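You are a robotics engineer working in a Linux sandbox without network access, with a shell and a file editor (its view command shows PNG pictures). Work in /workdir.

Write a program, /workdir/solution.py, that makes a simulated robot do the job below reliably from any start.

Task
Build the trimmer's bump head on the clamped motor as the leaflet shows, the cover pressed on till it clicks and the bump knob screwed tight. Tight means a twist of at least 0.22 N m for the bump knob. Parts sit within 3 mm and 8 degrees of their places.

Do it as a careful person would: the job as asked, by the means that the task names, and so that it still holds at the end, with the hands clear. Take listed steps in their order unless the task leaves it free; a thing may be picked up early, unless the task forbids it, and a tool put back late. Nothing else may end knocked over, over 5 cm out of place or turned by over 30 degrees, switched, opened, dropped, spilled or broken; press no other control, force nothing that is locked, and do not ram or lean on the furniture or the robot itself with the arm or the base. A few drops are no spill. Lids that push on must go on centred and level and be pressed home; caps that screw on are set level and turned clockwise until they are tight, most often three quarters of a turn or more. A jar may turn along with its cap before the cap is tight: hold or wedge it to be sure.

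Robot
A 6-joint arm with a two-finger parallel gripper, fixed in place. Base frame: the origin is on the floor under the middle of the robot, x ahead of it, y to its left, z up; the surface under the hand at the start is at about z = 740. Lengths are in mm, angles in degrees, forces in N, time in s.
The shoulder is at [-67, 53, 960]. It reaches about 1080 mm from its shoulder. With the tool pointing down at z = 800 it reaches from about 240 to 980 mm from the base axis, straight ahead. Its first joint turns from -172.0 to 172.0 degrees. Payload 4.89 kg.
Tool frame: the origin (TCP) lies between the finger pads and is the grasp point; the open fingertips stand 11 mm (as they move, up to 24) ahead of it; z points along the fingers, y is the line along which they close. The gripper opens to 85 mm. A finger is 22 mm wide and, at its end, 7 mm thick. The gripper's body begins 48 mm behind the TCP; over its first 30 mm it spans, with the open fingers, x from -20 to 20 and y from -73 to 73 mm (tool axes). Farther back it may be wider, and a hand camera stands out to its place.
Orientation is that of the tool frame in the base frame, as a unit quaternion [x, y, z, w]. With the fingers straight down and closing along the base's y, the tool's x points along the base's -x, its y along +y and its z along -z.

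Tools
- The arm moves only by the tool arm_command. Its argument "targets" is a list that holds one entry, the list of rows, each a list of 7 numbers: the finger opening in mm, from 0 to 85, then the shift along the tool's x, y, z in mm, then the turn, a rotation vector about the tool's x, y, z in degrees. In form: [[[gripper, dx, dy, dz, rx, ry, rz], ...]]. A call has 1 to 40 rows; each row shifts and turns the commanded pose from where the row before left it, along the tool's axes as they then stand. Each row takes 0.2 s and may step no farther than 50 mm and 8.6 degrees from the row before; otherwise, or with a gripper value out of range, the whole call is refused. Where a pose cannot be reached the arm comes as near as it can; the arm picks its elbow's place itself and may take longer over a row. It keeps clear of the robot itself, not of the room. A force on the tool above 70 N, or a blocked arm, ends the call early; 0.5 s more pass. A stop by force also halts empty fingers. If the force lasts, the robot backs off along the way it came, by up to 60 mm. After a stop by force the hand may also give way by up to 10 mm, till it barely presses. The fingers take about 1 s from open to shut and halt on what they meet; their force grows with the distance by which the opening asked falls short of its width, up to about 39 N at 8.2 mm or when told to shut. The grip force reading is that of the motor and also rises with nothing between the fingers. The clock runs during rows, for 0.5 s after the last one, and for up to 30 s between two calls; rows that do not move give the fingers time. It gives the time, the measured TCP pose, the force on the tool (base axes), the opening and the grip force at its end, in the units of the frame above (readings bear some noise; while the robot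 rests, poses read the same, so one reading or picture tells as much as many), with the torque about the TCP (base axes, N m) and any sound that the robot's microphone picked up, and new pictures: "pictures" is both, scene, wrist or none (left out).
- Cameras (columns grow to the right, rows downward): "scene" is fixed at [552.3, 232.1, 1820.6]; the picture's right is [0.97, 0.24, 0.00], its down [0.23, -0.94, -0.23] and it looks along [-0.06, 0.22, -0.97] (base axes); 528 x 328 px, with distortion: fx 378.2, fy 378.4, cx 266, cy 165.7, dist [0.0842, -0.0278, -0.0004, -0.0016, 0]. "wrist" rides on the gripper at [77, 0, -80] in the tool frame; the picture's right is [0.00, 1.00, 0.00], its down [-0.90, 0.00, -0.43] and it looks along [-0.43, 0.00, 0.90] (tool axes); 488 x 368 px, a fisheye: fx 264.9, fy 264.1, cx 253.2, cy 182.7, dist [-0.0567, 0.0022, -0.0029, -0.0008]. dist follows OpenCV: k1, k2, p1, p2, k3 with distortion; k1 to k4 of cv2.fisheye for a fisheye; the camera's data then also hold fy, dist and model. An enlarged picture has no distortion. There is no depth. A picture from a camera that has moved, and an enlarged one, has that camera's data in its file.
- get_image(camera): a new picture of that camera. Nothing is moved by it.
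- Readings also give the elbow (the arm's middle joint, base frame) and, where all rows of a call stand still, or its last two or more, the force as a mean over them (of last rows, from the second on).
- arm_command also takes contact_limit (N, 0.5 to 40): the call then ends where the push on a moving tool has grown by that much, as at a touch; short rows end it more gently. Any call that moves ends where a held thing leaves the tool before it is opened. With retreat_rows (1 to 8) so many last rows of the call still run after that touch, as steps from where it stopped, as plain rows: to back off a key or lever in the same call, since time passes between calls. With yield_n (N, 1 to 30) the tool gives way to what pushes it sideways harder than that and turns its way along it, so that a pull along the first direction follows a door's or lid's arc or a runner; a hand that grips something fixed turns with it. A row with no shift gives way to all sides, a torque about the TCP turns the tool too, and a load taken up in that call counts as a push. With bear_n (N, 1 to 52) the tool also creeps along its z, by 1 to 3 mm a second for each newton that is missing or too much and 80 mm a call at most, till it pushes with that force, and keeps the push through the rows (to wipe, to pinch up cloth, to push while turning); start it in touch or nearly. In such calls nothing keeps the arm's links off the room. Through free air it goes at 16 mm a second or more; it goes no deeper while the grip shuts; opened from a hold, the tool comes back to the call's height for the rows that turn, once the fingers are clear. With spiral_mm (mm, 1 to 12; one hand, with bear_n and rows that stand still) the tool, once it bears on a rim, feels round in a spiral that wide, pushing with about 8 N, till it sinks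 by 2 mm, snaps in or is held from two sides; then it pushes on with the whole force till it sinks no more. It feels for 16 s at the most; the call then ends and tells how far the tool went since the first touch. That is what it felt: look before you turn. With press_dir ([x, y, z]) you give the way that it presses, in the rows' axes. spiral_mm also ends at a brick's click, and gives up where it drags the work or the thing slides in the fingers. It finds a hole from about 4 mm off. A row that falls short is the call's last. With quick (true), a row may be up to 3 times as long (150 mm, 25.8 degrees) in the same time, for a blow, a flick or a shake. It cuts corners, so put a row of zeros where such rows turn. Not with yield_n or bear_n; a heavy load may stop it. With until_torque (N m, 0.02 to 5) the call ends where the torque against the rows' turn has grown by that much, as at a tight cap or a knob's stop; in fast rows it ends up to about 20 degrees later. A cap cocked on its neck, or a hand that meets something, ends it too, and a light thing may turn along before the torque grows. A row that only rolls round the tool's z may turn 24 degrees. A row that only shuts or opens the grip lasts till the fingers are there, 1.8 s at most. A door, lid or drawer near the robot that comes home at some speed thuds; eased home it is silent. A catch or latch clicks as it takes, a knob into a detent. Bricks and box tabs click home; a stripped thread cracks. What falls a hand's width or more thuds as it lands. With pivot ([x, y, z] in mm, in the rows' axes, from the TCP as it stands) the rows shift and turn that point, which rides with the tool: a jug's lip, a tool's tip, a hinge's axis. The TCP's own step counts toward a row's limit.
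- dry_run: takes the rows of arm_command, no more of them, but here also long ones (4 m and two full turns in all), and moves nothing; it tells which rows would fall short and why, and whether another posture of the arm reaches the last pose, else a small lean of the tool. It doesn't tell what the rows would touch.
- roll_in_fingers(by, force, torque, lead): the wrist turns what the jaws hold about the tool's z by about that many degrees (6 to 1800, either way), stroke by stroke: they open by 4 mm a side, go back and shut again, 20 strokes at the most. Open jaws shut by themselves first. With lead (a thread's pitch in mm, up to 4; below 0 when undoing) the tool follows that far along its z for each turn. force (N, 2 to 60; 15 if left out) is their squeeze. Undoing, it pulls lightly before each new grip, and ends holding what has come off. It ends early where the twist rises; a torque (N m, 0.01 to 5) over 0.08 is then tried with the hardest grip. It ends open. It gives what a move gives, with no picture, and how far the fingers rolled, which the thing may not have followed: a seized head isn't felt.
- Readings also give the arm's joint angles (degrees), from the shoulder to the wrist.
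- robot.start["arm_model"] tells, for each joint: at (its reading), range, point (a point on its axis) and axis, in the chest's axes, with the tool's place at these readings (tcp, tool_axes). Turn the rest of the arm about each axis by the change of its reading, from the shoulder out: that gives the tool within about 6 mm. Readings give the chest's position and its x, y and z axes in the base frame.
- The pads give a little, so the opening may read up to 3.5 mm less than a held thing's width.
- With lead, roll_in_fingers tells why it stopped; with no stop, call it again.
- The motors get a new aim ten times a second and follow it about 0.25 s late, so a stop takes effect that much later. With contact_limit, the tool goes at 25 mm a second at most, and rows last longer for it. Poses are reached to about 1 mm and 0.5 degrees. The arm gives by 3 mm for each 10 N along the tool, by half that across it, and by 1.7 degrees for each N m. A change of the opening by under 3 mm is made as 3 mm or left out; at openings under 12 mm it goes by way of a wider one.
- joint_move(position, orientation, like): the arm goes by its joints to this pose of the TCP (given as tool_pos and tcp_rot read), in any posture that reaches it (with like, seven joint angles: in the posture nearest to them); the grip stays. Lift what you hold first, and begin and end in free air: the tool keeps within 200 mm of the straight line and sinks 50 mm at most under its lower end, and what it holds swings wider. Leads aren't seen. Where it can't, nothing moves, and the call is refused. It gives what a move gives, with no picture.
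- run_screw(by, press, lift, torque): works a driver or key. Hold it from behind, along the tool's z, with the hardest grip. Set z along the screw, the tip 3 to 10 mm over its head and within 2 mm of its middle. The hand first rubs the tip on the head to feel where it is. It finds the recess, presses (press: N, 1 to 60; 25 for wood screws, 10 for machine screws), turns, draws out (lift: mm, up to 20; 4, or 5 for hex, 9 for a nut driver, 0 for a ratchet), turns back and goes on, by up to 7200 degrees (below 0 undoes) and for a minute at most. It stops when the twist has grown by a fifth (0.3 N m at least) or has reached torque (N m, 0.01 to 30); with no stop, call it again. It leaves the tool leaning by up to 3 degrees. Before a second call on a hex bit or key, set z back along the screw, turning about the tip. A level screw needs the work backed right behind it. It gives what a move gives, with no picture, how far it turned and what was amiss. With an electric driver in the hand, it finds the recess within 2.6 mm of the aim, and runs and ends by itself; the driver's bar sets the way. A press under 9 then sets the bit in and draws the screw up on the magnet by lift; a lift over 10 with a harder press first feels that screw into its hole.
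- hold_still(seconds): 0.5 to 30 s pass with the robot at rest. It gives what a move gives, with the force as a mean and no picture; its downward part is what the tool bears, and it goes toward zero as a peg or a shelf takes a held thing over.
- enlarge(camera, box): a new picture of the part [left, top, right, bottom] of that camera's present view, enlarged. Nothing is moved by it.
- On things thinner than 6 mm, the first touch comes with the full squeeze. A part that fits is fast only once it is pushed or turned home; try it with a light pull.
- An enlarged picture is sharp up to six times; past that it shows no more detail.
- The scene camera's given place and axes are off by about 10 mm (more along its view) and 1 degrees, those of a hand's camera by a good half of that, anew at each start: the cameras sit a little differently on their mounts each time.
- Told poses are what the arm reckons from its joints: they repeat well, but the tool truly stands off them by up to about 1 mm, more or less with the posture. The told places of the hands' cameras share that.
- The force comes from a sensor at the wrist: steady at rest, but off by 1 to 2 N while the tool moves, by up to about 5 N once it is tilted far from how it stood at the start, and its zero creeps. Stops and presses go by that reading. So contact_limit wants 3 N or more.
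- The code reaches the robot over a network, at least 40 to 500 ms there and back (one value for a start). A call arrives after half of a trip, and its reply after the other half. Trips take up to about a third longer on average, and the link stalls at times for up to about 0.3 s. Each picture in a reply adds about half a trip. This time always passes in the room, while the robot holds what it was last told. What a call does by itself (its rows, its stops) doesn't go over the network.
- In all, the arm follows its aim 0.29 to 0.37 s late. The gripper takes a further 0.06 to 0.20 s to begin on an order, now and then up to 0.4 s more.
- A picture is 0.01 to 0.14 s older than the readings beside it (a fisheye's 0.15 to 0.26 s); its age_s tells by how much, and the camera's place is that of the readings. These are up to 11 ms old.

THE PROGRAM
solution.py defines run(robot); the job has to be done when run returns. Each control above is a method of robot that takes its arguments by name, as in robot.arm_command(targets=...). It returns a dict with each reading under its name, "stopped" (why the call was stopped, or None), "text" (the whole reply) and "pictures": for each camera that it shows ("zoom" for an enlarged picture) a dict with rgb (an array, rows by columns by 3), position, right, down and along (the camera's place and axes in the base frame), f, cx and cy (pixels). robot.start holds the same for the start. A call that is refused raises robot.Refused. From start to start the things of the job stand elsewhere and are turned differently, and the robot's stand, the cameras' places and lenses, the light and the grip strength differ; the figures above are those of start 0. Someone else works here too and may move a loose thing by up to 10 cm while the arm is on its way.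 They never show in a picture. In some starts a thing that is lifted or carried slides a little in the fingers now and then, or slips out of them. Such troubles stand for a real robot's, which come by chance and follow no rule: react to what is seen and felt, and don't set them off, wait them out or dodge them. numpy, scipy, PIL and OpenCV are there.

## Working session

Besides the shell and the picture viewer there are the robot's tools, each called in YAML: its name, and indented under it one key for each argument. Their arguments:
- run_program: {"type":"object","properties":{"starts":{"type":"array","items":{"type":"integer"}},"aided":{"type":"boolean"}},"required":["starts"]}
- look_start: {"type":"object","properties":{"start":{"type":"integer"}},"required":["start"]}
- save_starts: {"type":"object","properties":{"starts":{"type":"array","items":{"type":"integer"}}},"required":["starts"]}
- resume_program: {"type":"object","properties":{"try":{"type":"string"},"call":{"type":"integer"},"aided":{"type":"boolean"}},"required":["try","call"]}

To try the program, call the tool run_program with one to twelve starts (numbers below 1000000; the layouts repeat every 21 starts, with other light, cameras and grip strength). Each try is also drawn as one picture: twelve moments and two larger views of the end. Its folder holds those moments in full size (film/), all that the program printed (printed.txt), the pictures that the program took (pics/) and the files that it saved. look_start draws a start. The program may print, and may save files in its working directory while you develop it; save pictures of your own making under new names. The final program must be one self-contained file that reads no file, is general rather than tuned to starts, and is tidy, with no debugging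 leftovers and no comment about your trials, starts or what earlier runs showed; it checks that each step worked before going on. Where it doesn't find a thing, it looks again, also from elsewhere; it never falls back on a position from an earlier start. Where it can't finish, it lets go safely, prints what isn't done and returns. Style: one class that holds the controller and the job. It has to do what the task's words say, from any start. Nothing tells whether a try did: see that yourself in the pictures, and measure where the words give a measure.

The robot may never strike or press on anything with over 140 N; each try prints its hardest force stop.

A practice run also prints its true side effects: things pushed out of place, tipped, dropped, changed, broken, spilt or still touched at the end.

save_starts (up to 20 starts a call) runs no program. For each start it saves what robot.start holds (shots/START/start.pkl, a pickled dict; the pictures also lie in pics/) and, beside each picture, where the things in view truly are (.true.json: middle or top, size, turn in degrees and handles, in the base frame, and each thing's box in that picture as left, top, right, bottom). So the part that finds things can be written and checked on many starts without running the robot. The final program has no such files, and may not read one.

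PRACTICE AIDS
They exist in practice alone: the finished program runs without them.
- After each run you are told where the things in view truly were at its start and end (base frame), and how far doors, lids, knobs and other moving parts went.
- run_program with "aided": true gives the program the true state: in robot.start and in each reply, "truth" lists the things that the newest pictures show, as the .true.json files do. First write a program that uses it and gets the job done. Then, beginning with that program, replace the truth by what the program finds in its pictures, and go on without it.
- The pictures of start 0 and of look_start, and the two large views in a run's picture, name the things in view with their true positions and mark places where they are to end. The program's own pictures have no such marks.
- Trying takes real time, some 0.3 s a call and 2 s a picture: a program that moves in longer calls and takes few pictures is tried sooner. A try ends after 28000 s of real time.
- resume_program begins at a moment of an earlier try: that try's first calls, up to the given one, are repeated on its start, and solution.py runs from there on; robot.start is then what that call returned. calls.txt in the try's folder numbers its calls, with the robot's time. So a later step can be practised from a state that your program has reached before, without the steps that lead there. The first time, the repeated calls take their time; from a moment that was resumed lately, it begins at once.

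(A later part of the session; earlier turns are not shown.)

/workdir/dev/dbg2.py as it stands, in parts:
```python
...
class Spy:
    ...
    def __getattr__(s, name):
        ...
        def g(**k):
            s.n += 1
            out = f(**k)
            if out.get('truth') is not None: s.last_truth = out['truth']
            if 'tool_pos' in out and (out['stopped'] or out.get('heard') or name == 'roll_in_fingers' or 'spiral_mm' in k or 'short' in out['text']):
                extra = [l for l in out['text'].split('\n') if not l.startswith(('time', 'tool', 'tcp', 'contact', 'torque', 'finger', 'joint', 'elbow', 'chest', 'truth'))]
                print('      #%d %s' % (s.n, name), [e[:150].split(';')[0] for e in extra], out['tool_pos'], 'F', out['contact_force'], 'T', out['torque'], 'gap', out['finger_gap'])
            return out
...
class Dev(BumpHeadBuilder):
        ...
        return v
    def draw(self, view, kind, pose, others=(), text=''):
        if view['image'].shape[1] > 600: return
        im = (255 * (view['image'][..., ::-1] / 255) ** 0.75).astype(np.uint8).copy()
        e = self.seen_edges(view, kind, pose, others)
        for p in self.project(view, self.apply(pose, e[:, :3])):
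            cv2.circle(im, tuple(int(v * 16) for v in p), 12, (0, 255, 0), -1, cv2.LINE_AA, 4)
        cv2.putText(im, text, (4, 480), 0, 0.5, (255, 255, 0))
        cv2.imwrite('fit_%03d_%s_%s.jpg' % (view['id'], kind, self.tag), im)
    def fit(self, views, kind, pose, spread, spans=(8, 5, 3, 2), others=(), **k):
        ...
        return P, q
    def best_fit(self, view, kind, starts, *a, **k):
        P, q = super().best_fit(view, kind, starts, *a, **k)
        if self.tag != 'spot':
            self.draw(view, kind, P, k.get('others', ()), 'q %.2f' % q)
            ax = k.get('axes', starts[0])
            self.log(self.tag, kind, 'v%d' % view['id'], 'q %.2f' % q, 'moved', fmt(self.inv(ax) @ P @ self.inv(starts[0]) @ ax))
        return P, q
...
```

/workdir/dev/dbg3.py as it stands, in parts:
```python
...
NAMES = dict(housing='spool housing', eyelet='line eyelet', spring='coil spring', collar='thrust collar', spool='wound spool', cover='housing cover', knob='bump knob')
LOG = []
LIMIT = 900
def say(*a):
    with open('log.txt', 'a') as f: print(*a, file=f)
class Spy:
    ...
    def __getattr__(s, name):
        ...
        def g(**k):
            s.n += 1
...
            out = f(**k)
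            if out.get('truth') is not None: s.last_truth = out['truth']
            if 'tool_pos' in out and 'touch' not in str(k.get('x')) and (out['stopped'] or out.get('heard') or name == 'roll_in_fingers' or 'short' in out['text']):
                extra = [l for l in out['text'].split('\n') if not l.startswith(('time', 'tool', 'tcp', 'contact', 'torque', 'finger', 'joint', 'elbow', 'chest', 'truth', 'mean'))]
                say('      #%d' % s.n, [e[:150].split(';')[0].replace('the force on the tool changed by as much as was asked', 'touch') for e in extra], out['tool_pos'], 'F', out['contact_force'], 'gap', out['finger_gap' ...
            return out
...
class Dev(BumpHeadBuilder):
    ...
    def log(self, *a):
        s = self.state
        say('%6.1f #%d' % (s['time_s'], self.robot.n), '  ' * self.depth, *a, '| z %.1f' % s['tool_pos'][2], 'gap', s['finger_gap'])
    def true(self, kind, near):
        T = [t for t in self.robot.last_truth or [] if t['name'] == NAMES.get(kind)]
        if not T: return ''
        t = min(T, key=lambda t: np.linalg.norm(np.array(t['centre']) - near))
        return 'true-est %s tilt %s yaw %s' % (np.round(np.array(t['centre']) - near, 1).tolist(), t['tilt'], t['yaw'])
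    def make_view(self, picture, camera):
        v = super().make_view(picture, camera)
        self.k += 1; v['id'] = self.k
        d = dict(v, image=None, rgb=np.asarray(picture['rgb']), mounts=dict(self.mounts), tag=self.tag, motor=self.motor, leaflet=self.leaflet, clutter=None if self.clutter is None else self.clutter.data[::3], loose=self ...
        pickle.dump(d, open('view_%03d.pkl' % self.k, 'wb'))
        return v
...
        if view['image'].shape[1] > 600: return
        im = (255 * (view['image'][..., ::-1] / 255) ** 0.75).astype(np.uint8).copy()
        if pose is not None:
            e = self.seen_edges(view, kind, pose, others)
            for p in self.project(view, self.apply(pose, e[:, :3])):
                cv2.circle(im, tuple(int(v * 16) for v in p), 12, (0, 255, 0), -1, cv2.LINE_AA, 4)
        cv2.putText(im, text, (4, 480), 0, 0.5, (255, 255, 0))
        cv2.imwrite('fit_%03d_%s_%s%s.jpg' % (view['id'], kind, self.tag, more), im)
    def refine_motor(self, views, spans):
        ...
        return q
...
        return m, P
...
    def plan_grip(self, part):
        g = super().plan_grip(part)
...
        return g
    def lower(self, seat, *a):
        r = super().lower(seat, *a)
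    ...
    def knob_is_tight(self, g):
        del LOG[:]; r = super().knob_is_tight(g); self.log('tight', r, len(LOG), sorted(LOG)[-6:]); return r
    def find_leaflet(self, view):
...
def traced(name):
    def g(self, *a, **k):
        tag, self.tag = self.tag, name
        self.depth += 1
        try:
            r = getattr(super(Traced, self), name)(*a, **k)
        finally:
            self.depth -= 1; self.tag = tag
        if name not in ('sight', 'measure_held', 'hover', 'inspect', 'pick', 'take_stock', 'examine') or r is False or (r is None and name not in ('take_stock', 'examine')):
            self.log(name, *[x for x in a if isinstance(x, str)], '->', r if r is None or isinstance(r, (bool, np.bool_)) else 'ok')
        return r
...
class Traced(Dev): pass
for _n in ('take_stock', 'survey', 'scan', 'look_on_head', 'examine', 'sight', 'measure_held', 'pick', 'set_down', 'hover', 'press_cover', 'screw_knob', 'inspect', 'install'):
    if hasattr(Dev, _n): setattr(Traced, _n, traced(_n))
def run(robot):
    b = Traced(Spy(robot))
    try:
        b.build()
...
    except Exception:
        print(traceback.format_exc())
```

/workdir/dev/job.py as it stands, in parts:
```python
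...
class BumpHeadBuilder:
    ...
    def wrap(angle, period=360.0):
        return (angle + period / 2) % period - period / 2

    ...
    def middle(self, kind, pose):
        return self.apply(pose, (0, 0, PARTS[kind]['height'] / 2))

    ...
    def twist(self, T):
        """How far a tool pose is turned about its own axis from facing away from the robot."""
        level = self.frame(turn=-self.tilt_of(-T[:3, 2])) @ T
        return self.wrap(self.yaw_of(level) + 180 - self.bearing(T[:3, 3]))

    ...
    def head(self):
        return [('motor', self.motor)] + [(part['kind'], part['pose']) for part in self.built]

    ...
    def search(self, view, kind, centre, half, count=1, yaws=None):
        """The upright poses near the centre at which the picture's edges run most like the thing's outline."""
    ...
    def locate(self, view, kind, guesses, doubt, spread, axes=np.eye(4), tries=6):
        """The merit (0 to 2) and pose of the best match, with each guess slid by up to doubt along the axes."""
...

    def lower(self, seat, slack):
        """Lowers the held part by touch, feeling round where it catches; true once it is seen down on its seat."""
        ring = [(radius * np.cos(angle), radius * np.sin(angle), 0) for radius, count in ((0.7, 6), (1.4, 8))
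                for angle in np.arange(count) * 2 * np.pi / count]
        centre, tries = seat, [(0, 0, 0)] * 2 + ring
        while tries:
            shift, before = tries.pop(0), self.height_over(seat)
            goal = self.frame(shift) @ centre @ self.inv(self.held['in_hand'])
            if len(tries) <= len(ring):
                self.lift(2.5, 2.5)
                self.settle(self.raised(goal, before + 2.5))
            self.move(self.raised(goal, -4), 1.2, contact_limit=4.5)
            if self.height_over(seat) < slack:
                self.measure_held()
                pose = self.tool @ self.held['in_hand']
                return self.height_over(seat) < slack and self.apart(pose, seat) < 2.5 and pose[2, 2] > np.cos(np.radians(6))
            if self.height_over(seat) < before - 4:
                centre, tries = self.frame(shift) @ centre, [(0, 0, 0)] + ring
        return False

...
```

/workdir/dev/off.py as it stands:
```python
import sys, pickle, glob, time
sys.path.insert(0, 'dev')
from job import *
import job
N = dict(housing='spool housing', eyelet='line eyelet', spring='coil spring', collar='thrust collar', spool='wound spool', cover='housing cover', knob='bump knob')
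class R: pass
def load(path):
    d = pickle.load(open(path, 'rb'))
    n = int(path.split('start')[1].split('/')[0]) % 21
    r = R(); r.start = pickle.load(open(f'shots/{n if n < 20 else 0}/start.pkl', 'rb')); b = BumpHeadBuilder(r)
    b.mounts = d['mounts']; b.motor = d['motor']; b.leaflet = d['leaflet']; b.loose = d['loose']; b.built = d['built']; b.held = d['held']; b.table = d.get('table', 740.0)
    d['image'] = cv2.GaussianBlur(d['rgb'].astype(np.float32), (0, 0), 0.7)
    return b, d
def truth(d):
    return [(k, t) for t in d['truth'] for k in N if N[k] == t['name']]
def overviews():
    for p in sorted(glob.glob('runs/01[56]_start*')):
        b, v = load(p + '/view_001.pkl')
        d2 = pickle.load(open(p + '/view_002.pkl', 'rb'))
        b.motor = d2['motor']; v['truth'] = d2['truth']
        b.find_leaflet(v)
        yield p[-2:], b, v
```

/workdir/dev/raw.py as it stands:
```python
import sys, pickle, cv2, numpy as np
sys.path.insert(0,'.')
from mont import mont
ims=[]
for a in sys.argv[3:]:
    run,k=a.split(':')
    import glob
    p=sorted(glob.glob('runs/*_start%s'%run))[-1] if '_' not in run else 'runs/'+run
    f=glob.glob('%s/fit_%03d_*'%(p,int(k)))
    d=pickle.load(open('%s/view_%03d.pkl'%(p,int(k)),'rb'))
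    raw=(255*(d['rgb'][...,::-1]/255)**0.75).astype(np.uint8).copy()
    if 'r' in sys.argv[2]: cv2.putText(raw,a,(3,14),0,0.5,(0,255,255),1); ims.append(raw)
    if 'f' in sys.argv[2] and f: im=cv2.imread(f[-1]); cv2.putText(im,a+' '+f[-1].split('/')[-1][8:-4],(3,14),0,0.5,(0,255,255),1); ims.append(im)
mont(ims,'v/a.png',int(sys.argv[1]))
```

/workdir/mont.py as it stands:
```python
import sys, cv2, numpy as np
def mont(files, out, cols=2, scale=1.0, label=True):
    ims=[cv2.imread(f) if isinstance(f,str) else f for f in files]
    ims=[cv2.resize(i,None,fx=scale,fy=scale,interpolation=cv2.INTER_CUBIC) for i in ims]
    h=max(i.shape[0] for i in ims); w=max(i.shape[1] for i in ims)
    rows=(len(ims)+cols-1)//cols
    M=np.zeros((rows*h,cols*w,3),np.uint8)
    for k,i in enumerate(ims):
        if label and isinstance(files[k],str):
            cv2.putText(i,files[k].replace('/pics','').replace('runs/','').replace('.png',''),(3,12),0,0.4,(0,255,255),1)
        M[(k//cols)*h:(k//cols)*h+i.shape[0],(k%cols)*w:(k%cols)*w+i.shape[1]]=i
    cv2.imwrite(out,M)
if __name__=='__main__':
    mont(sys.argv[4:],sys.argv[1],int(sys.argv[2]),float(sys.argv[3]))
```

```bash
cd /workdir && python3 - <<'E'
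s=open('dev/dbg3.py').read()
i=s.index('    def best_fit('); j=s.index('    def lower(')
s=s[:i]+'''    def locate(self, view, kind, guesses, doubt, spread, *a, **k):
        m, P = super().locate(view, kind, guesses, doubt, spread, *a, **k)
        self.draw(view, kind, P, self.head(), 'm %.2f' % m, 't%.0f' % np.degrees(np.arccos(np.clip(guesses[0][2, 2], -1, 1))) + ('x' if abs(guesses[0][2, 1]) > 0.7 else ''))
        if P is not None and (self.tag != 'examine' or m > 0.7):
            ax = a[0] if a else np.eye(4); mv = ax[:3, :3].T @ (self.middle(kind, P) - self.middle(kind, guesses[len(guesses) // 2 if self.tag == 'sight' else 0]))
            self.log(self.tag, kind, 'v%d' % view['id'], 'm %.2f' % m, 'moved', np.round(mv, 1).tolist(), 'tilt %.0f' % np.degrees(np.arccos(np.clip(P[2, 2], -1, 1))), self.true(kind, self.middle(kind, P)))
        return m, P
    def note(self, kind, m, P):
        super().note(kind, m, P)
        if P is not None and (self.built or m < 1.2 or self.tag != 'take_stock'):
            self.log('note', self.tag, kind, 'v%d' % self.k, 'm %.2f' % m, np.round(self.middle(kind, P)).tolist(), self.true(kind, self.middle(kind, P)))
    def plan_grip(self, part):
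        g = super().plan_grip(part)
        T = part['pose'] @ g['pose']; lean = np.degrees(np.arctan2(-T[2, 0], T[2, 2]) - np.pi)
        if self.tag == 'pick' and (T[2, 2] > -0.96 or g['room'] < 6 or not g['proper']):
            self.log('grip', part['kind'], 'twist %.0f lean %.0f room %.1f proper %s' % (self.twist(T), self.wrap(lean), g['room'], g['proper']))
        return g
'''+s[j:]
s=s.replace("def draw(self, view, kind, pose, others=(), text=''):","def draw(self, view, kind, pose, others=(), text='', more=''):").replace("'fit_%03d_%s_%s.jpg' % (view['id'], kind, self.tag)","'fit_%03d_%s_%s%s.jpg' % (view['id'], kind, self.tag, more)")
s=s.replace("last_place=self.last_place","trail=self.trail, table=self.table")
s=s.replace("'look_on_head', 'sight'","'look_on_head', 'examine', 'sight'").replace("'pick', 'take_stock') or r is False or (r is None and name != 'take_stock')","'pick', 'take_stock', 'examine') or r is False or (r is None and name not in ('take_stock', 'examine'))")
s=s.replace("            s.n += 1\n","            s.n += 1\n            if s.n > LIMIT: raise TimeoutError('call limit')\n").replace("LOG = []\n","LOG = []\nLIMIT = 900\n")
s=s.replace("self.log('tight', r, LOG)","self.log('tight', r, len(LOG), sorted(LOG)[-6:])")
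s=s.replace("""            if 'tool_pos' in out and (""","""            if 'tool_pos' in out and 'touch' not in str(k.get('x')) and (""")
s=s.replace("""        print('built', len(b.built))""","""        print('built', len(b.built), 'calls', b.robot.n)""")
open('dev/dbg3.py','w').write(s)
s=open('dev/off.py').read()
s=s.replace("b.held = d['held']","b.held = d['held']; b.table = d.get('table', 740.0)")
open('dev/off.py','w').write(s)
E
cat dev/job.py dev/dbg3.py > solution.py; python3 -m pyflakes dev/job.py 2>/dev/null | head
```

```text
(no output)
```

View /workdir/v/plans.png

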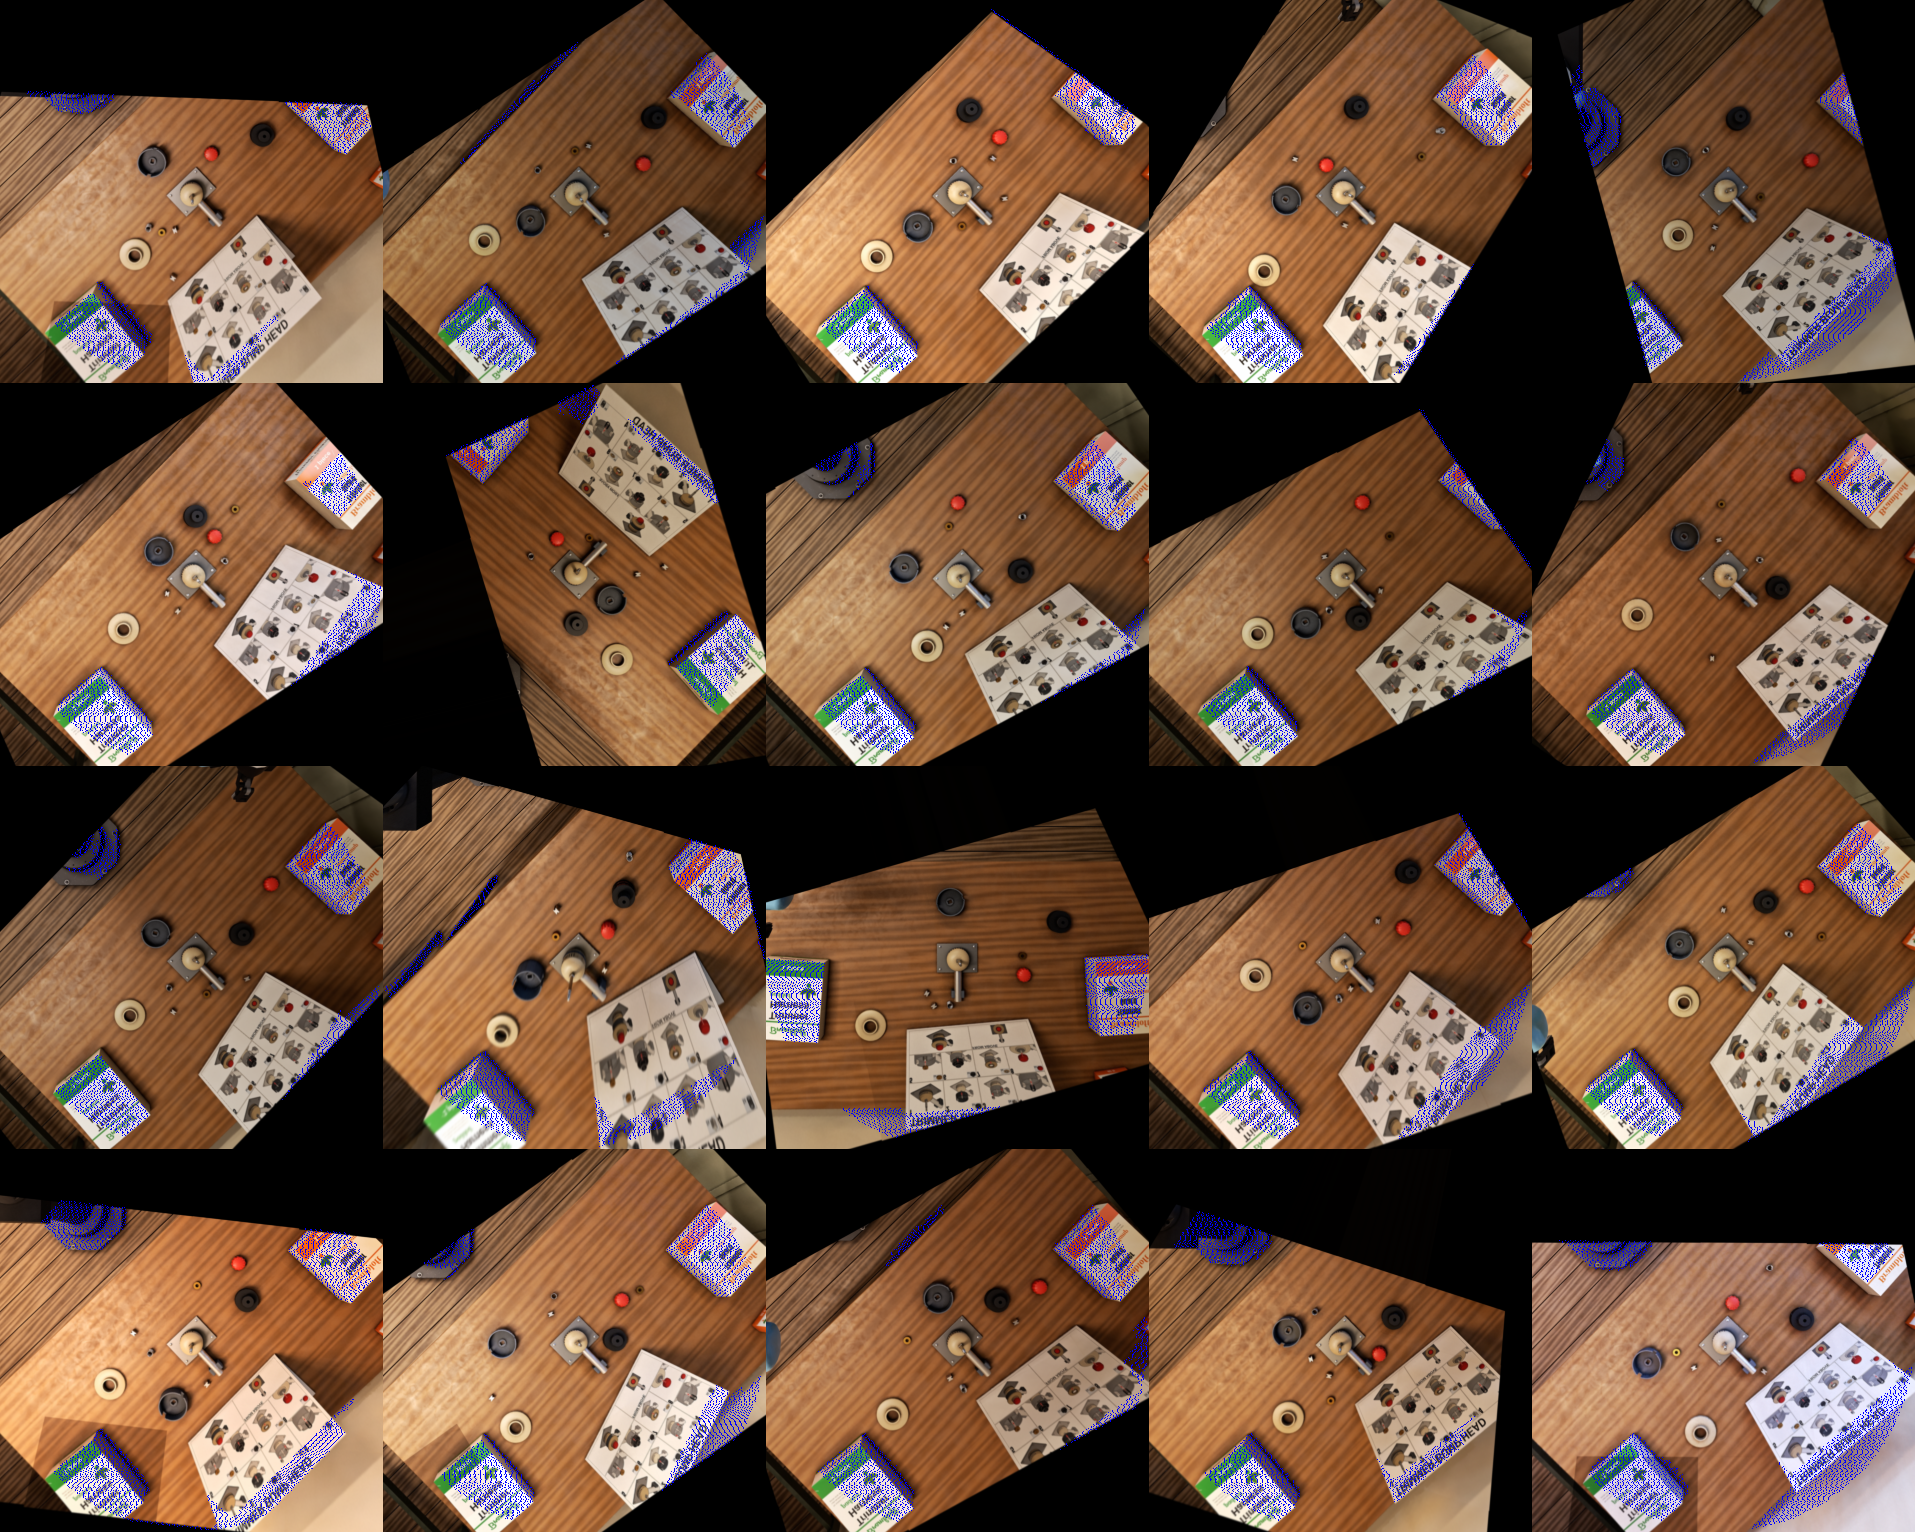

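run_program:
  starts: [52,53,54,55,56,57,58,59,60,61]
  aided: true

```text
start 52: the program ran to its end; ended at 822 s after 424 calls; force stops 0; side effects: none; picture: runs/018_start52/film.png
truly, at the start (base frame, mm): spool housing middle [385.0, 431.0, 758.0], turned -166.0 degrees; line eyelet middle [449.0, 698.0, 748.0], turned -56.0 degrees; line eyelet middle [698.0, 582.0, 748.0], turned 66.0 degrees; coil spring middle [434.0, 616.0, 751.0], turned 156.0 degrees; thrust collar middle [563.0, 638.0, 744.0], turned -127.0 degrees; wound spool middle [677.0, 431.0, 763.0], turned 125.0 degrees; housing cover middle [302.0, 712.0, 749.0], turned 72.0 degrees; bump knob middle [778.0, 260.0, 753.0], turned -44.0 degrees
truly, at the end (base frame, mm): housing cover middle [512.0, 513.0, 830.0], turned 46.0 degrees; bump knob middle [513.0, 513.0, 853.0], turned -28.0 degrees; leaflet middle [732.0, 790.0, 873.0], turned -57.0 degrees
Trouble with the collar: the part slipped out of the fingers.
Trouble with the cover: the part slipped out of the fingers.
built 8 calls 424

start 53: the program ran to its end; ended at 676 s after 358 calls; force stops 0; side effects: none; picture: runs/018_start53/film.png
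truly, at the start (base frame, mm): spool housing middle [505.0, 637.0, 758.0], turned 172.0 degrees; line eyelet middle [756.0, 608.0, 748.0], turned -150.0 degrees; line eyelet middle [595.0, 414.0, 748.0], turned -41.0 degrees; coil spring middle [838.0, 237.0, 751.0], turned 122.0 degrees; thrust collar middle [592.0, 507.0, 744.0], turned 125.0 degrees; wound spool middle [818.0, 359.0, 763.0], turned -120.0 degrees; housing cover middle [414.0, 822.0, 749.0], turned -19.0 degrees; bump knob middle [766.0, 481.0, 753.0], turned 36.0 degrees
truly, at the end (base frame, mm): spool housing middle [654.0, 583.0, 808.0], turned 134.0 degrees; line eyelet middle [685.0, 551.0, 810.0], turned -45.0 degrees; housing cover middle [654.0, 583.0, 830.0], turned -46.0 degrees; bump knob middle [654.0, 583.0, 853.0], turned 35.0 degrees; leaflet middle [925.0, 747.0, 873.0], turned -31.0 degrees
built 8 calls 358

start 54: the program ran to its end; ended at 798 s after 379 calls; force stops 0; side effects: none; picture: runs/018_start54/film.png
truly, at the start (base frame, mm): spool housing middle [375.0, 431.0, 758.0], turned -20.0 degrees; line eyelet middle [295.0, 743.0, 748.0], turned 32.0 degrees; line eyelet middle [319.0, 786.0, 748.0], turned 54.0 degrees; coil spring middle [374.0, 784.0, 751.0], turned -62.0 degrees; thrust collar middle [626.0, 618.0, 744.0], turned -152.0 degrees; wound spool middle [751.0, 500.0, 763.0], turned 178.0 degrees; housing cover middle [102.0, 853.0, 749.0], turned -46.0 degrees; bump knob middle [629.0, 683.0, 753.0], turned 51.0 degrees
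truly, at the end (base frame, mm): housing cover middle [401.0, 625.0, 830.0], turned -73.0 degrees; bump knob middle [400.0, 625.0, 853.0], turned 52.0 degrees; leaflet middle [443.0, 948.0, 873.0], turned -5.0 degrees
Trouble with the knob: the part slipped out of the fingers.
built 8 calls 379

start 55: the program ran to its end; ended at 748 s after 370 calls; force stops 0; side effects: none; picture: runs/018_start55/film.png
truly, at the start (base frame, mm): spool housing middle [470.0, 675.0, 758.0], turned -52.0 degrees; line eyelet middle [614.0, 612.0, 748.0], turned 33.0 degrees; line eyelet middle [705.0, 388.0, 748.0], turned -170.0 degrees; coil spring middle [576.0, 646.0, 751.0], turned 150.0 degrees; thrust collar middle [455.0, 471.0, 744.0], turned -43.0 degrees; wound spool middle [805.0, 224.0, 763.0], turned -28.0 degrees; housing cover middle [298.0, 571.0, 749.0], turned -3.0 degrees; bump knob middle [792.0, 411.0, 753.0], turned -89.0 degrees
truly, at the end (base frame, mm): spool housing middle [583.0, 513.0, 808.0], turned -45.0 degrees; housing cover middle [583.0, 513.0, 830.0], turned -29.0 degrees; bump knob middle [583.0, 513.0, 853.0], turned -86.0 degrees; leaflet middle [775.0, 785.0, 873.0], turned -55.0 degrees
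built 8 calls 370

start 56: the program ran to its end; ended at 824 s after 395 calls; force stops 0; side effects: none; picture: runs/018_start56/film.png
truly, at the start (base frame, mm): spool housing middle [502.0, 323.0, 758.0], turned 130.0 degrees; line eyelet middle [743.0, 316.0, 748.0], turned 100.0 degrees; line eyelet middle [650.0, 207.0, 748.0], turned -165.0 degrees; coil spring middle [873.0, 287.0, 751.0], turned -20.0 degrees; thrust collar middle [987.0, 297.0, 744.0], turned -156.0 degrees; wound spool middle [791.0, 179.0, 763.0], turned -40.0 degrees; housing cover middle [520.0, 522.0, 749.0], turned -107.0 degrees; bump knob middle [932.0, 126.0, 753.0], turned -16.0 degrees
truly, at the end (base frame, mm): housing cover middle [655.0, 372.0, 830.0], turned -74.0 degrees; bump knob middle [654.0, 371.0, 853.0], turned 14.0 degrees; leaflet middle [812.0, 618.0, 873.0], turned -54.0 degrees
Trouble with the cover: the part slipped out of the fingers.
built 8 calls 395

start 57: the program ran to its end; ended at 768 s after 398 calls; force stops 0; side effects: none; picture: runs/018_start57/film.png
truly, at the start (base frame, mm): spool housing middle [598.0, 722.0, 758.0], turned -49.0 degrees; line eyelet middle [709.0, 655.0, 748.0], turned -142.0 degrees; line eyelet middle [459.0, 490.0, 748.0], turned 123.0 degrees; coil spring middle [517.0, 555.0, 751.0], turned -57.0 degrees; thrust collar middle [667.0, 325.0, 744.0], turned -96.0 degrees; wound spool middle [833.0, 369.0, 763.0], turned -58.0 degrees; housing cover middle [382.0, 668.0, 749.0], turned -143.0 degrees; bump knob middle [804.0, 247.0, 753.0], turned 68.0 degrees
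truly, at the end (base frame, mm): housing cover middle [653.0, 513.0, 830.0], turned -161.0 degrees; bump knob middle [654.0, 513.0, 853.0], turned 87.0 degrees; leaflet middle [864.0, 769.0, 873.0], turned -48.0 degrees
built 8 calls 398

start 58: the program ran to its end; ended at 668 s after 370 calls; force stops 0; side effects: none; picture: runs/018_start58/film.png
truly, at the start (base frame, mm): spool housing middle [443.0, 485.0, 758.0], turned 147.0 degrees; line eyelet middle [409.0, 669.0, 748.0], turned 40.0 degrees; line eyelet middle [607.0, 387.0, 748.0], turned 66.0 degrees; coil spring middle [616.0, 326.0, 751.0], turned -29.0 degrees; thrust collar middle [913.0, 303.0, 744.0], turned 165.0 degrees; wound spool middle [824.0, 472.0, 763.0], turned 72.0 degrees; housing cover middle [490.0, 769.0, 749.0], turned -150.0 degrees; bump knob middle [849.0, 337.0, 753.0], turned 79.0 degrees
truly, at the end (base frame, mm): housing cover middle [689.0, 478.0, 830.0], turned 156.0 degrees; bump knob middle [689.0, 477.0, 853.0], turned 82.0 degrees; leaflet middle [907.0, 736.0, 873.0], turned -63.0 degrees
built 8 calls 370

start 59: the program ran to its end; ended at 908 s after 538 calls; force stops 0; side effects: none; picture: runs/018_start59/film.png
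truly, at the start (base frame, mm): spool housing middle [477.0, 403.0, 758.0], turned 142.0 degrees; line eyelet middle [738.0, 480.0, 748.0], turned -120.0 degrees; line eyelet middle [523.0, 669.0, 748.0], turned -122.0 degrees; coil spring middle [569.0, 703.0, 751.0], turned -53.0 degrees; thrust collar middle [380.0, 548.0, 744.0], turned -4.0 degrees; wound spool middle [674.0, 408.0, 763.0], turned -174.0 degrees; housing cover middle [337.0, 794.0, 749.0], turned -153.0 degrees; bump knob middle [817.0, 363.0, 753.0], turned 130.0 degrees
truly, at the end (base frame, mm): spool housing middle [548.0, 548.0, 808.0], turned 135.0 degrees; housing cover middle [548.0, 548.0, 830.0], turned 134.0 degrees; bump knob middle [548.0, 548.0, 853.0], turned 129.0 degrees; leaflet middle [839.0, 694.0, 873.0], turned -38.0 degrees
Trouble with the cover: the part slipped out of the fingers.
built 8 calls 538

start 60: the program ran to its end; ended at 602 s after 323 calls; force stops 0; side effects: none; picture: runs/018_start60/film.png
truly, at the start (base frame, mm): spool housing middle [477.0, 407.0, 758.0], turned 112.0 degrees; line eyelet middle [616.0, 556.0, 748.0], turned -79.0 degrees; line eyelet middle [555.0, 500.0, 748.0], turned -17.0 degrees; coil spring middle [567.0, 342.0, 751.0], turned -92.0 degrees; thrust collar middle [622.0, 642.0, 744.0], turned -65.0 degrees; wound spool middle [832.0, 360.0, 763.0], turned 29.0 degrees; housing cover middle [479.0, 699.0, 749.0], turned 87.0 degrees; bump knob middle [785.0, 484.0, 753.0], turned 136.0 degrees
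truly, at the end (base frame, mm): housing cover middle [655.0, 442.0, 830.0], turned 61.0 degrees; bump knob middle [654.0, 442.0, 853.0], turned -177.0 degrees; leaflet middle [927.0, 597.0, 873.0], turned -39.0 degrees
built 8 calls 323

start 61: the program ran to its end; ended at 851 s after 393 calls; force stops 0; side effects: none; picture: runs/018_start61/film.png
truly, at the start (base frame, mm): spool housing middle [362.0, 546.0, 758.0], turned -56.0 degrees; line eyelet middle [753.0, 580.0, 748.0], turned 126.0 degrees; line eyelet middle [518.0, 565.0, 748.0], turned -115.0 degrees; coil spring middle [775.0, 232.0, 751.0], turned 83.0 degrees; thrust collar middle [459.0, 515.0, 744.0], turned -143.0 degrees; wound spool middle [881.0, 404.0, 763.0], turned 81.0 degrees; housing cover middle [538.0, 785.0, 749.0], turned 63.0 degrees; bump knob middle [650.0, 349.0, 753.0], turned -113.0 degrees
truly, at the end (base frame, mm): housing cover middle [618.0, 477.0, 830.0], turned 48.0 degrees; bump knob middle [619.0, 477.0, 853.0], turned -147.0 degrees; leaflet middle [913.0, 628.0, 873.0], turned -40.0 degrees
built 8 calls 393
```

```bash
cd /workdir && cp dev/job.py dev/job_v3.py && cat > dev/summ.py <<'E'
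import sys,re,glob
for p in sorted(glob.glob('runs/%s_start*'%sys.argv[1])):
    L=open(p+'/log.txt').read().split('\n')
    out=[]; n=0; lows=[]
    for l in L:
        if "touch']" in l: n+=1
        m=re.search(r'lowered (\w+) (\w+) \[(\S+) (\S+) (\S+)',l)
        if m: out.append('%s%s:%d'%(m[1][:3],'' if m[2]=='True' else '!FAIL',n)); n=0
        if 'set_down ->' in l: out.append('SD'); n=0
        if 'left the tool' in l: out.append('SLIP')
        m=re.search(r'(sight|measure_held|inspect) (\w+) v(\d+) m (\S+)',l)
        if m and float(m[4])<1.05: lows.append('%s/%s/v%s/%s'%(m[1][:4],m[2][:3],m[3],m[4]))
        m=re.search(r'tight (\w+ \d+ \[.*?\])',l)
        if m: out.append('T:'+m[1])
        if 'strokes' in l: out.append('r'+re.search(r'strokes: (\d+)',l)[1])
    print(p.split('start')[1],*out); print('      low',*lows)
E
python3 dev/summ.py 018; grep -h "inspect" runs/018_*/log.txt | awk '{print $4, $7, $9,$10,$11}' | tr -d '[],' | awk '{d=sqrt($3*$3+$4*$4+$5*$5); if(d>m[$1])m[$1]=d; if(!($1 in q)||$2<q[$1])q[$1]=$2} END{for(k in m)print k,m[k],q[k]}'
```

```text
52 hou:1 eye:1 eye:1 spr:1 SLIP col:1 spo:1 SLIP cov:1 kno:1 r6 r6 r6 T:True 52 [0.43, 0.43, 0.52, 0.53, 0.56, 0.63]
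      low sigh/eye/v32/0.09 meas/spr/v42/0.95 meas/spo/v54/1.01 meas/spo/v55/0.56 insp/spo/v56/0.94
53 hou:1 eye:1 SD eye:1 spr:1 col:1 spo:1 cov:1 kno:1 r6 r6 r6 T:True 32 [0.43, 0.45, 0.46, 0.51, 0.53, 0.6]
      low meas/spo/v51/0.83
54 hou:1 eye:1 eye:1 spr:1 col:1 spo:1 cov:1 SLIP kno:1 r6 r6 r6 T:True 32 [0.2, 0.2, 0.39, 0.43, 0.45, 0.57]
      low meas/spr/v38/0.94 meas/spr/v39/0.84 meas/spo/v49/0.68 insp/spo/v50/1.04
55 hou:1 eye:1 eye:2 spr:1 col:1 spo:1 cov:1 kno:1 r6 r6 r6 T:True 32 [0.31, 0.35, 0.35, 0.36, 0.39, 0.42]
      low meas/eye/v33/1.02 meas/spo/v49/0.74
56 hou:1 eye:1 eye:1 spr:1 col:1 spo:1 SLIP cov:1 kno:1 r6 r6 r6 T:True 52 [0.35, 0.37, 0.4, 0.42, 0.49, 0.49]
      low meas/spo/v49/0.85
57 hou:1 SD eye:1 eye:1 spr:1 col:1 spo:2 cov:1 kno:1 r6 r6 r6 T:True 42 [0.23, 0.27, 0.33, 0.36, 0.44, 0.46]
      low meas/spo/v51/0.97
58 hou:1 eye:1 eye:1 spr:1 col:1 spo:1 cov:1 kno:1 r6 r6 r6 T:True 47 [0.33, 0.33, 0.35, 0.38, 0.5, 0.53]
      low sigh/spr/v37/1.02 meas/spo/v49/0.77
59 hou:1 eye!FAIL:29 eye:0 eye:1 spr:1 col:1 spo:1 SLIP cov:1 kno:1 r6 r6 r6 T:True 32 [0.34, 0.38, 0.39, 0.39, 0.48, 0.5]
      low meas/spr/v39/0.94 meas/spr/v40/0.97 meas/spo/v50/0.77 sigh/cov/v53/0.09
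60 hou:1 eye:1 eye:1 spr:1 col:1 spo:1 cov:1 kno:1 r6 r6 r6 T:True 17 [0.28, 0.32, 0.35, 0.39, 0.39, 0.7]
      low meas/spo/v49/0.77
61 hou:6 eye:1 eye:1 spr:1 col:1 spo:2 cov:1 kno:1 r6 r6 r6 T:True 27 [0.27, 0.31, 0.38, 0.45, 0.45, 0.54]
      low sigh/col/v42/0.07 meas/spo/v52/0.90
eyelet 2.36854 1.39
spool 2.14243 0.94
knob 0.509902 1.15
spring 1.91311 1.20
cover 1.24499 1.69
collar 0.9 1.64
housing 0.787401 1.77
```

```bash
cd /workdir && grep -n "" runs/018_start59/log.txt | sed -n 10,58p | cut -c1-170 | awk '/touch/{n++; if(n>7 && n%4) next} {print}'; echo; sed -n 4,22p runs/018_start61/log.txt | cut -c1-170; grep -h "inspect eyelet\|inspect spool" runs/018_*/log.txt | awk '{print $4,$5,$7,$9,$10,$11,$15,$16,$17}' | tr '\n' ';'
```

```text
10: 110.2 #78      inspect housing v25 m 1.82 moved [-0.3, -0.5, 0.3] tilt 0 true-est [-0.4, 1.0, -0.3] tilt 0 yaw 135.0 | z 908.5 gap 85.1
11: 110.2 #78  install housing -> None | z 908.5 gap 85.1
12: 116.8 #82        sight eyelet v26 m 1.87 moved [-0.5, -0.2, 0.0] tilt 0 true-est [-0.7, 0.2, -0.3] tilt 0 yaw -120.0 | z 834.0 gap 23.8
13: 119.8 #84        sight eyelet v27 m 1.91 moved [0.1, -0.1, 0.0] tilt 0 true-est [-0.8, 0.3, -0.3] tilt 0 yaw -120.0 | z 791.1 gap 23.8
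14: 130.6 #91        measure_held eyelet v28 m 1.45 moved [0.1, -0.7, -2.3] tilt 1 true-est [-1.4, -0.6, 1.5] tilt 0 yaw -45.0 | z 870.4 gap 11.9
15:      #99 ['stopped in row 18: touch'] [579.4, 515.3, 849.2] F [0.6, 0.3, 0.4] gap 11.9
16:      #102 ['stopped in row 7: touch'] [579.5, 515.2, 849.3] F [-0.1, 0.7, 0.6] gap 11.9
17:      #109 ['stopped in row 6: touch'] [580.3, 515.4, 849.5] F [0.2, -0.1, 0.7] gap 11.9
18:      #113 ['stopped in row 7: touch'] [580.0, 516.2, 849.0] F [0.0, 0.6, 0.4] gap 11.9
19:      #116 ['stopped in row 9: touch'] [578.2, 517.0, 843.6] F [-0.8, 1.2, 0.3] gap 11.9
20:      #119 ['stopped in row 7: touch'] [577.5, 516.4, 841.4] F [-1.9, 3.3, -0.1] gap 11.9
21:      #127 ['stopped in row 5: touch'] [579.2, 516.5, 844.9] F [-1.3, 2.1, 1.3] gap 11.9
22:      #131 ['stopped in row 7: touch'] [578.6, 517.4, 843.1] F [-0.4, 1.7, 0.3] gap 11.9
26:      #153 ['stopped in row 5: touch'] [579.1, 515.6, 847.1] F [-2.4, 3.3, -0.5] gap 11.9
30:      #175 ['stopped in row 6: touch'] [580.4, 518.1, 842.9] F [-3.4, 5.3, -0.2] gap 11.9
34:      #194 ['stopped in row 6: touch'] [579.4, 517.4, 842.7] F [-2.5, 3.7, -0.3] gap 11.9
38:      #218 ['stopped in row 9: touch'] [579.5, 519.0, 840.7] F [-1.3, 1.1, 1.4] gap 11.9
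42:      #245 ['stopped in row 4: touch'] [579.4, 516.2, 846.6] F [-2.6, 2.4, -0.1] gap 11.9
44: 326.8 #254    lowered eyelet False [-0.8 -1.4 15.2 | 0.3 0.1 -0.1] | z 849.3 gap 11.9
45: 330.8 #257        measure_held eyelet v29 m 1.41 moved [-0.4, -0.1, 0.1] tilt 1 true-est [-1.2, -0.4, 0.8] tilt 1 yaw -47.0 | z 872.9 gap 11.9
46: 340.9 #262      measure_held eyelet v30 m 1.69 moved [0.1, 0.0, -0.4] tilt 0 true-est [-1.3, -0.1, 1.6] tilt 1 yaw -45.0 | z 831.5 gap 11.9
47: 340.9 #262    lowered eyelet True [-1.2 -0.1 -2.8 | -0.3 -0.3 0.1] | z 831.5 gap 11.9
48: 348.6 #268      inspect eyelet v31 m 1.72 moved [-0.4, -0.1, 0.2] tilt 1 true-est [-1.0, 0.2, 0.5] tilt 0 yaw -45.0 | z 909.9 gap 85.1
49: 348.6 #268  install eyelet -> None | z 909.9 gap 85.1
50: 355.2 #272        sight eyelet v32 m 1.84 moved [0.3, 0.1, 0.0] tilt 0 true-est [-0.9, 0.8, -0.3] tilt 0 yaw -122.0 | z 834.5 gap 24.4
51: 358.4 #274        sight eyelet v33 m 1.85 moved [-0.3, -0.2, 0.0] tilt 0 true-est [-0.6, 1.0, -0.3] tilt 0 yaw -122.0 | z 790.5 gap 24.4
52: 373.1 #285        measure_held eyelet v34 m 1.38 moved [0.3, -0.9, -1.4] tilt 1 true-est [-1.0, -1.0, 2.0] tilt 1 yaw -45.0 | z 871.6 gap 11.9
54: 382.3 #289      measure_held eyelet v35 m 1.10 moved [0.2, -0.4, 0.3] tilt 0 true-est [-1.4, -0.6, 1.6] tilt 1 yaw -45.0 | z 831.7 gap 11.9
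55: 382.3 #289    lowered eyelet True [0.4 -0.2 -1.9 | -0.0 -0.4 0.3] | z 831.7 gap 11.9
56: 389.0 #294      inspect eyelet v36 m 1.39 moved [-0.3, -0.3, -0.7] tilt 2 true-est [-1.2, -0.8, 1.4] tilt 0 yaw -43.0 | z 910.0 gap 85.1
57: 389.0 #294  install eyelet -> None | z 910.0 gap 85.1
58: 394.6 #298        sight spring v37 m 1.38 moved [-0.1, -0.1, 0.0] tilt 0 true-est [-0.4, 0.2, 0.2] tilt 0 yaw -53.0 | z 833.8 gap 32.0

  89.7 #54        sight housing v21 m 1.90 moved [-0.6, 0.6, 0.0] tilt 0 true-est [0.2, -1.1, 0.6] tilt 0 yaw -56.0 | z 833.9 gap 20.5
  92.8 #56        sight housing v22 m 1.81 moved [-0.0, -0.1, 0.0] tilt 0 true-est [0.2, -1.0, 0.6] tilt 0 yaw -56.0 | z 809.3 gap 20.5
 114.5 #69        measure_held housing v23 m 1.25 moved [0.9, 1.2, 0.8] tilt 1 true-est [0.2, 0.0, -0.7] tilt 0 yaw -43.0 | z 918.2 gap 5.3
      #74 ['stopped in row 16: touch'] [574.1, 479.7, 844.3] F [-1.3, -1.1, 0.3] gap 5.3
      #78 ['stopped in row 8: touch'] [574.0, 479.1, 843.6] F [-0.1, -0.6, -0.7] gap 5.3
      #83 ['stopped in row 6: touch'] [575.1, 479.2, 844.5] F [-3.3, -2.0, 0.7] gap 5.3
      #92 ['stopped in row 7: touch'] [574.9, 479.7, 844.3] F [-3.7, -4.2, 0.9] gap 5.5
      #98 ['stopped in row 7: touch'] [574.1, 480.5, 844.2] F [-0.1, -0.9, 0.3] gap 5.3
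      #105 ['stopped in row 13: touch'] [573.4, 478.8, 836.3] F [0.0, -0.3, 0.2] gap 5.3
 179.4 #106      measure_held housing v24 m 1.58 moved [1.0, -1.1, -0.6] tilt 1 true-est [0.4, -0.5, 0.7] tilt 1 yaw -45.0 | z 836.3 gap 5.3
 179.4 #106    lowered housing True [-0.0 -0.5 -0.1 | 0.1 0.8 -0.7] | z 836.3 gap 5.3
 189.1 #111      inspect housing v25 m 1.87 moved [-0.2, 0.2, -0.5] tilt 0 true-est [-0.2, -1.1, 1.1] tilt 0 yaw -46.0 | z 908.2 gap 84.9
 189.1 #111  install housing -> None | z 908.2 gap 84.9
 189.1 #111      grip eyelet twist -2 lean -7 room 4.3 proper True | z 908.2 gap 84.9
 196.1 #115        sight eyelet v26 m 1.96 moved [0.4, 0.1, 0.0] tilt 0 true-est [0.5, -0.3, 0.3] tilt 0 yaw 126.0 | z 835.1 gap 23.9
 196.1 #115      grip eyelet twist -4 lean -7 room 5.1 proper True | z 835.1 gap 23.9
 199.9 #117        sight eyelet v27 m 1.93 moved [-0.0, -0.0, 0.0] tilt 0 true-est [0.5, -0.2, 0.3] tilt 0 yaw 126.0 | z 792.0 gap 23.9
 215.6 #126        measure_held eyelet v28 m 1.50 moved [0.1, 1.3, 0.1] tilt 0 true-est [0.6, -0.9, 1.0] tilt 0 yaw 134.0 | z 871.6 gap 12.0
      #134 ['stopped in row 29: touch'] [649.6, 443.7, 831.9] F [0.3, -0.5, 0.3] gap 12.0
eyelet v30 1.72 [0.4, 1.0, 0.6] [1.2, -0.1, -0.5];eyelet v38 1.54 [0.8, 0.7, 0.1] [1.6, 0.8, -0.0];spool v56 0.94 [-0.1, 0.4, 1.1] [1.3, 0.5, -1.7];eyelet v30 1.71 [-0.2, 0.3, 0.6] [-0.0, -1.2, 1.0];eyelet v37 1.87 [1.0, 0.5, 0.3] [-0.9, -1.2, 1.3];spool v52 1.32 [-0.5, -0.1, 0.8] [-0.7, -1.1, 0.0];eyelet v30 1.79 [-0.4, -0.5, 0.2] [1.1, -0.5, -0.0];eyelet v35 1.85 [0.6, -0.8, 0.4] [0.7, -0.1, -0.1];spool v50 1.04 [-0.3, 0.3, 2.1] [1.3, -0.1, -2.6];eyelet v30 1.72 [-0.2, -0.2, 0.1] [-1.9, 0.3, 1.1];eyelet v35 1.83 [1.4, 1.9, 0.2] [-1.6, 0.0, 1.0];spool v50 1.07 [-0.3, -0.0, 1.6] [-0.9, 0.3, -1.2];eyelet v30 1.65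 [0.8, 1.3, -0.3] [-0.4, -1.1, 1.4];eyelet v35 1.67 [0.5, 0.1, 0.0] [-0.6, -0.6, 1.1];spool v50 1.32 [0.5, 0.3, 0.6] [-0.6, -1.5, -0.3];eyelet v32 1.76 [0.5, 0.9, 0.4] [-0.9, -0.7, 0.7];eyelet v37 1.86 [0.1, -0.3, 0.6] [0.3, -0.8, 0.5];spool v52 1.25 [0.4, -0.2, 0.9] [-0.6, -1.1, -0.6];eyelet v30 1.58 [0.0, 0.4, 0.4] [-1.9, -0.4, 0.7];eyelet v35 1.77 [1.2, 0.7, 0.5] [-2.4, -0.2, 0.6];spool v50 1.29 [0.1, 0.8, 1.0] [-1.3, -0.3, -0.7];eyelet v31 1.72 [-0.4, -0.1, 0.2] [-1.0, 0.2, 0.5];eyelet v36 1.39 [-0.3, -0.3, -0.7] [-1.2, -0.8, 1.4];spool v51 1.16 [-0.2, 0.3, 1.2] [-0.4, 0.2, -1.2];eyelet v30 1.72 [0.6, 0.2, -0.2] [-0.7, -1.3, 1.0];eyelet v35 1.74 [0.4, 0.7, 0.1] [-1.0, -0.4, 0.7];spool v50 1.33 [-0.4, -0.1, 0.8] [-0.1, -0.5, -0.7];eyelet v30 1.71 [1.1, 1.1, -0.1] [0.1, -0.8, 1.5];eyelet v35 1.78 [0.2, 0.4, 0.8] [0.2, -1.1, 0.5];spool v53 1.27 [0.5, 0.8, 0.6] [0.0, -0.7, -0.0];
```

```bash
cd /workdir && python3 dev/raw.py 4 rf 52:54 52:55 52:56 54:38 54:39 58:37
```

```text
(no output)
```

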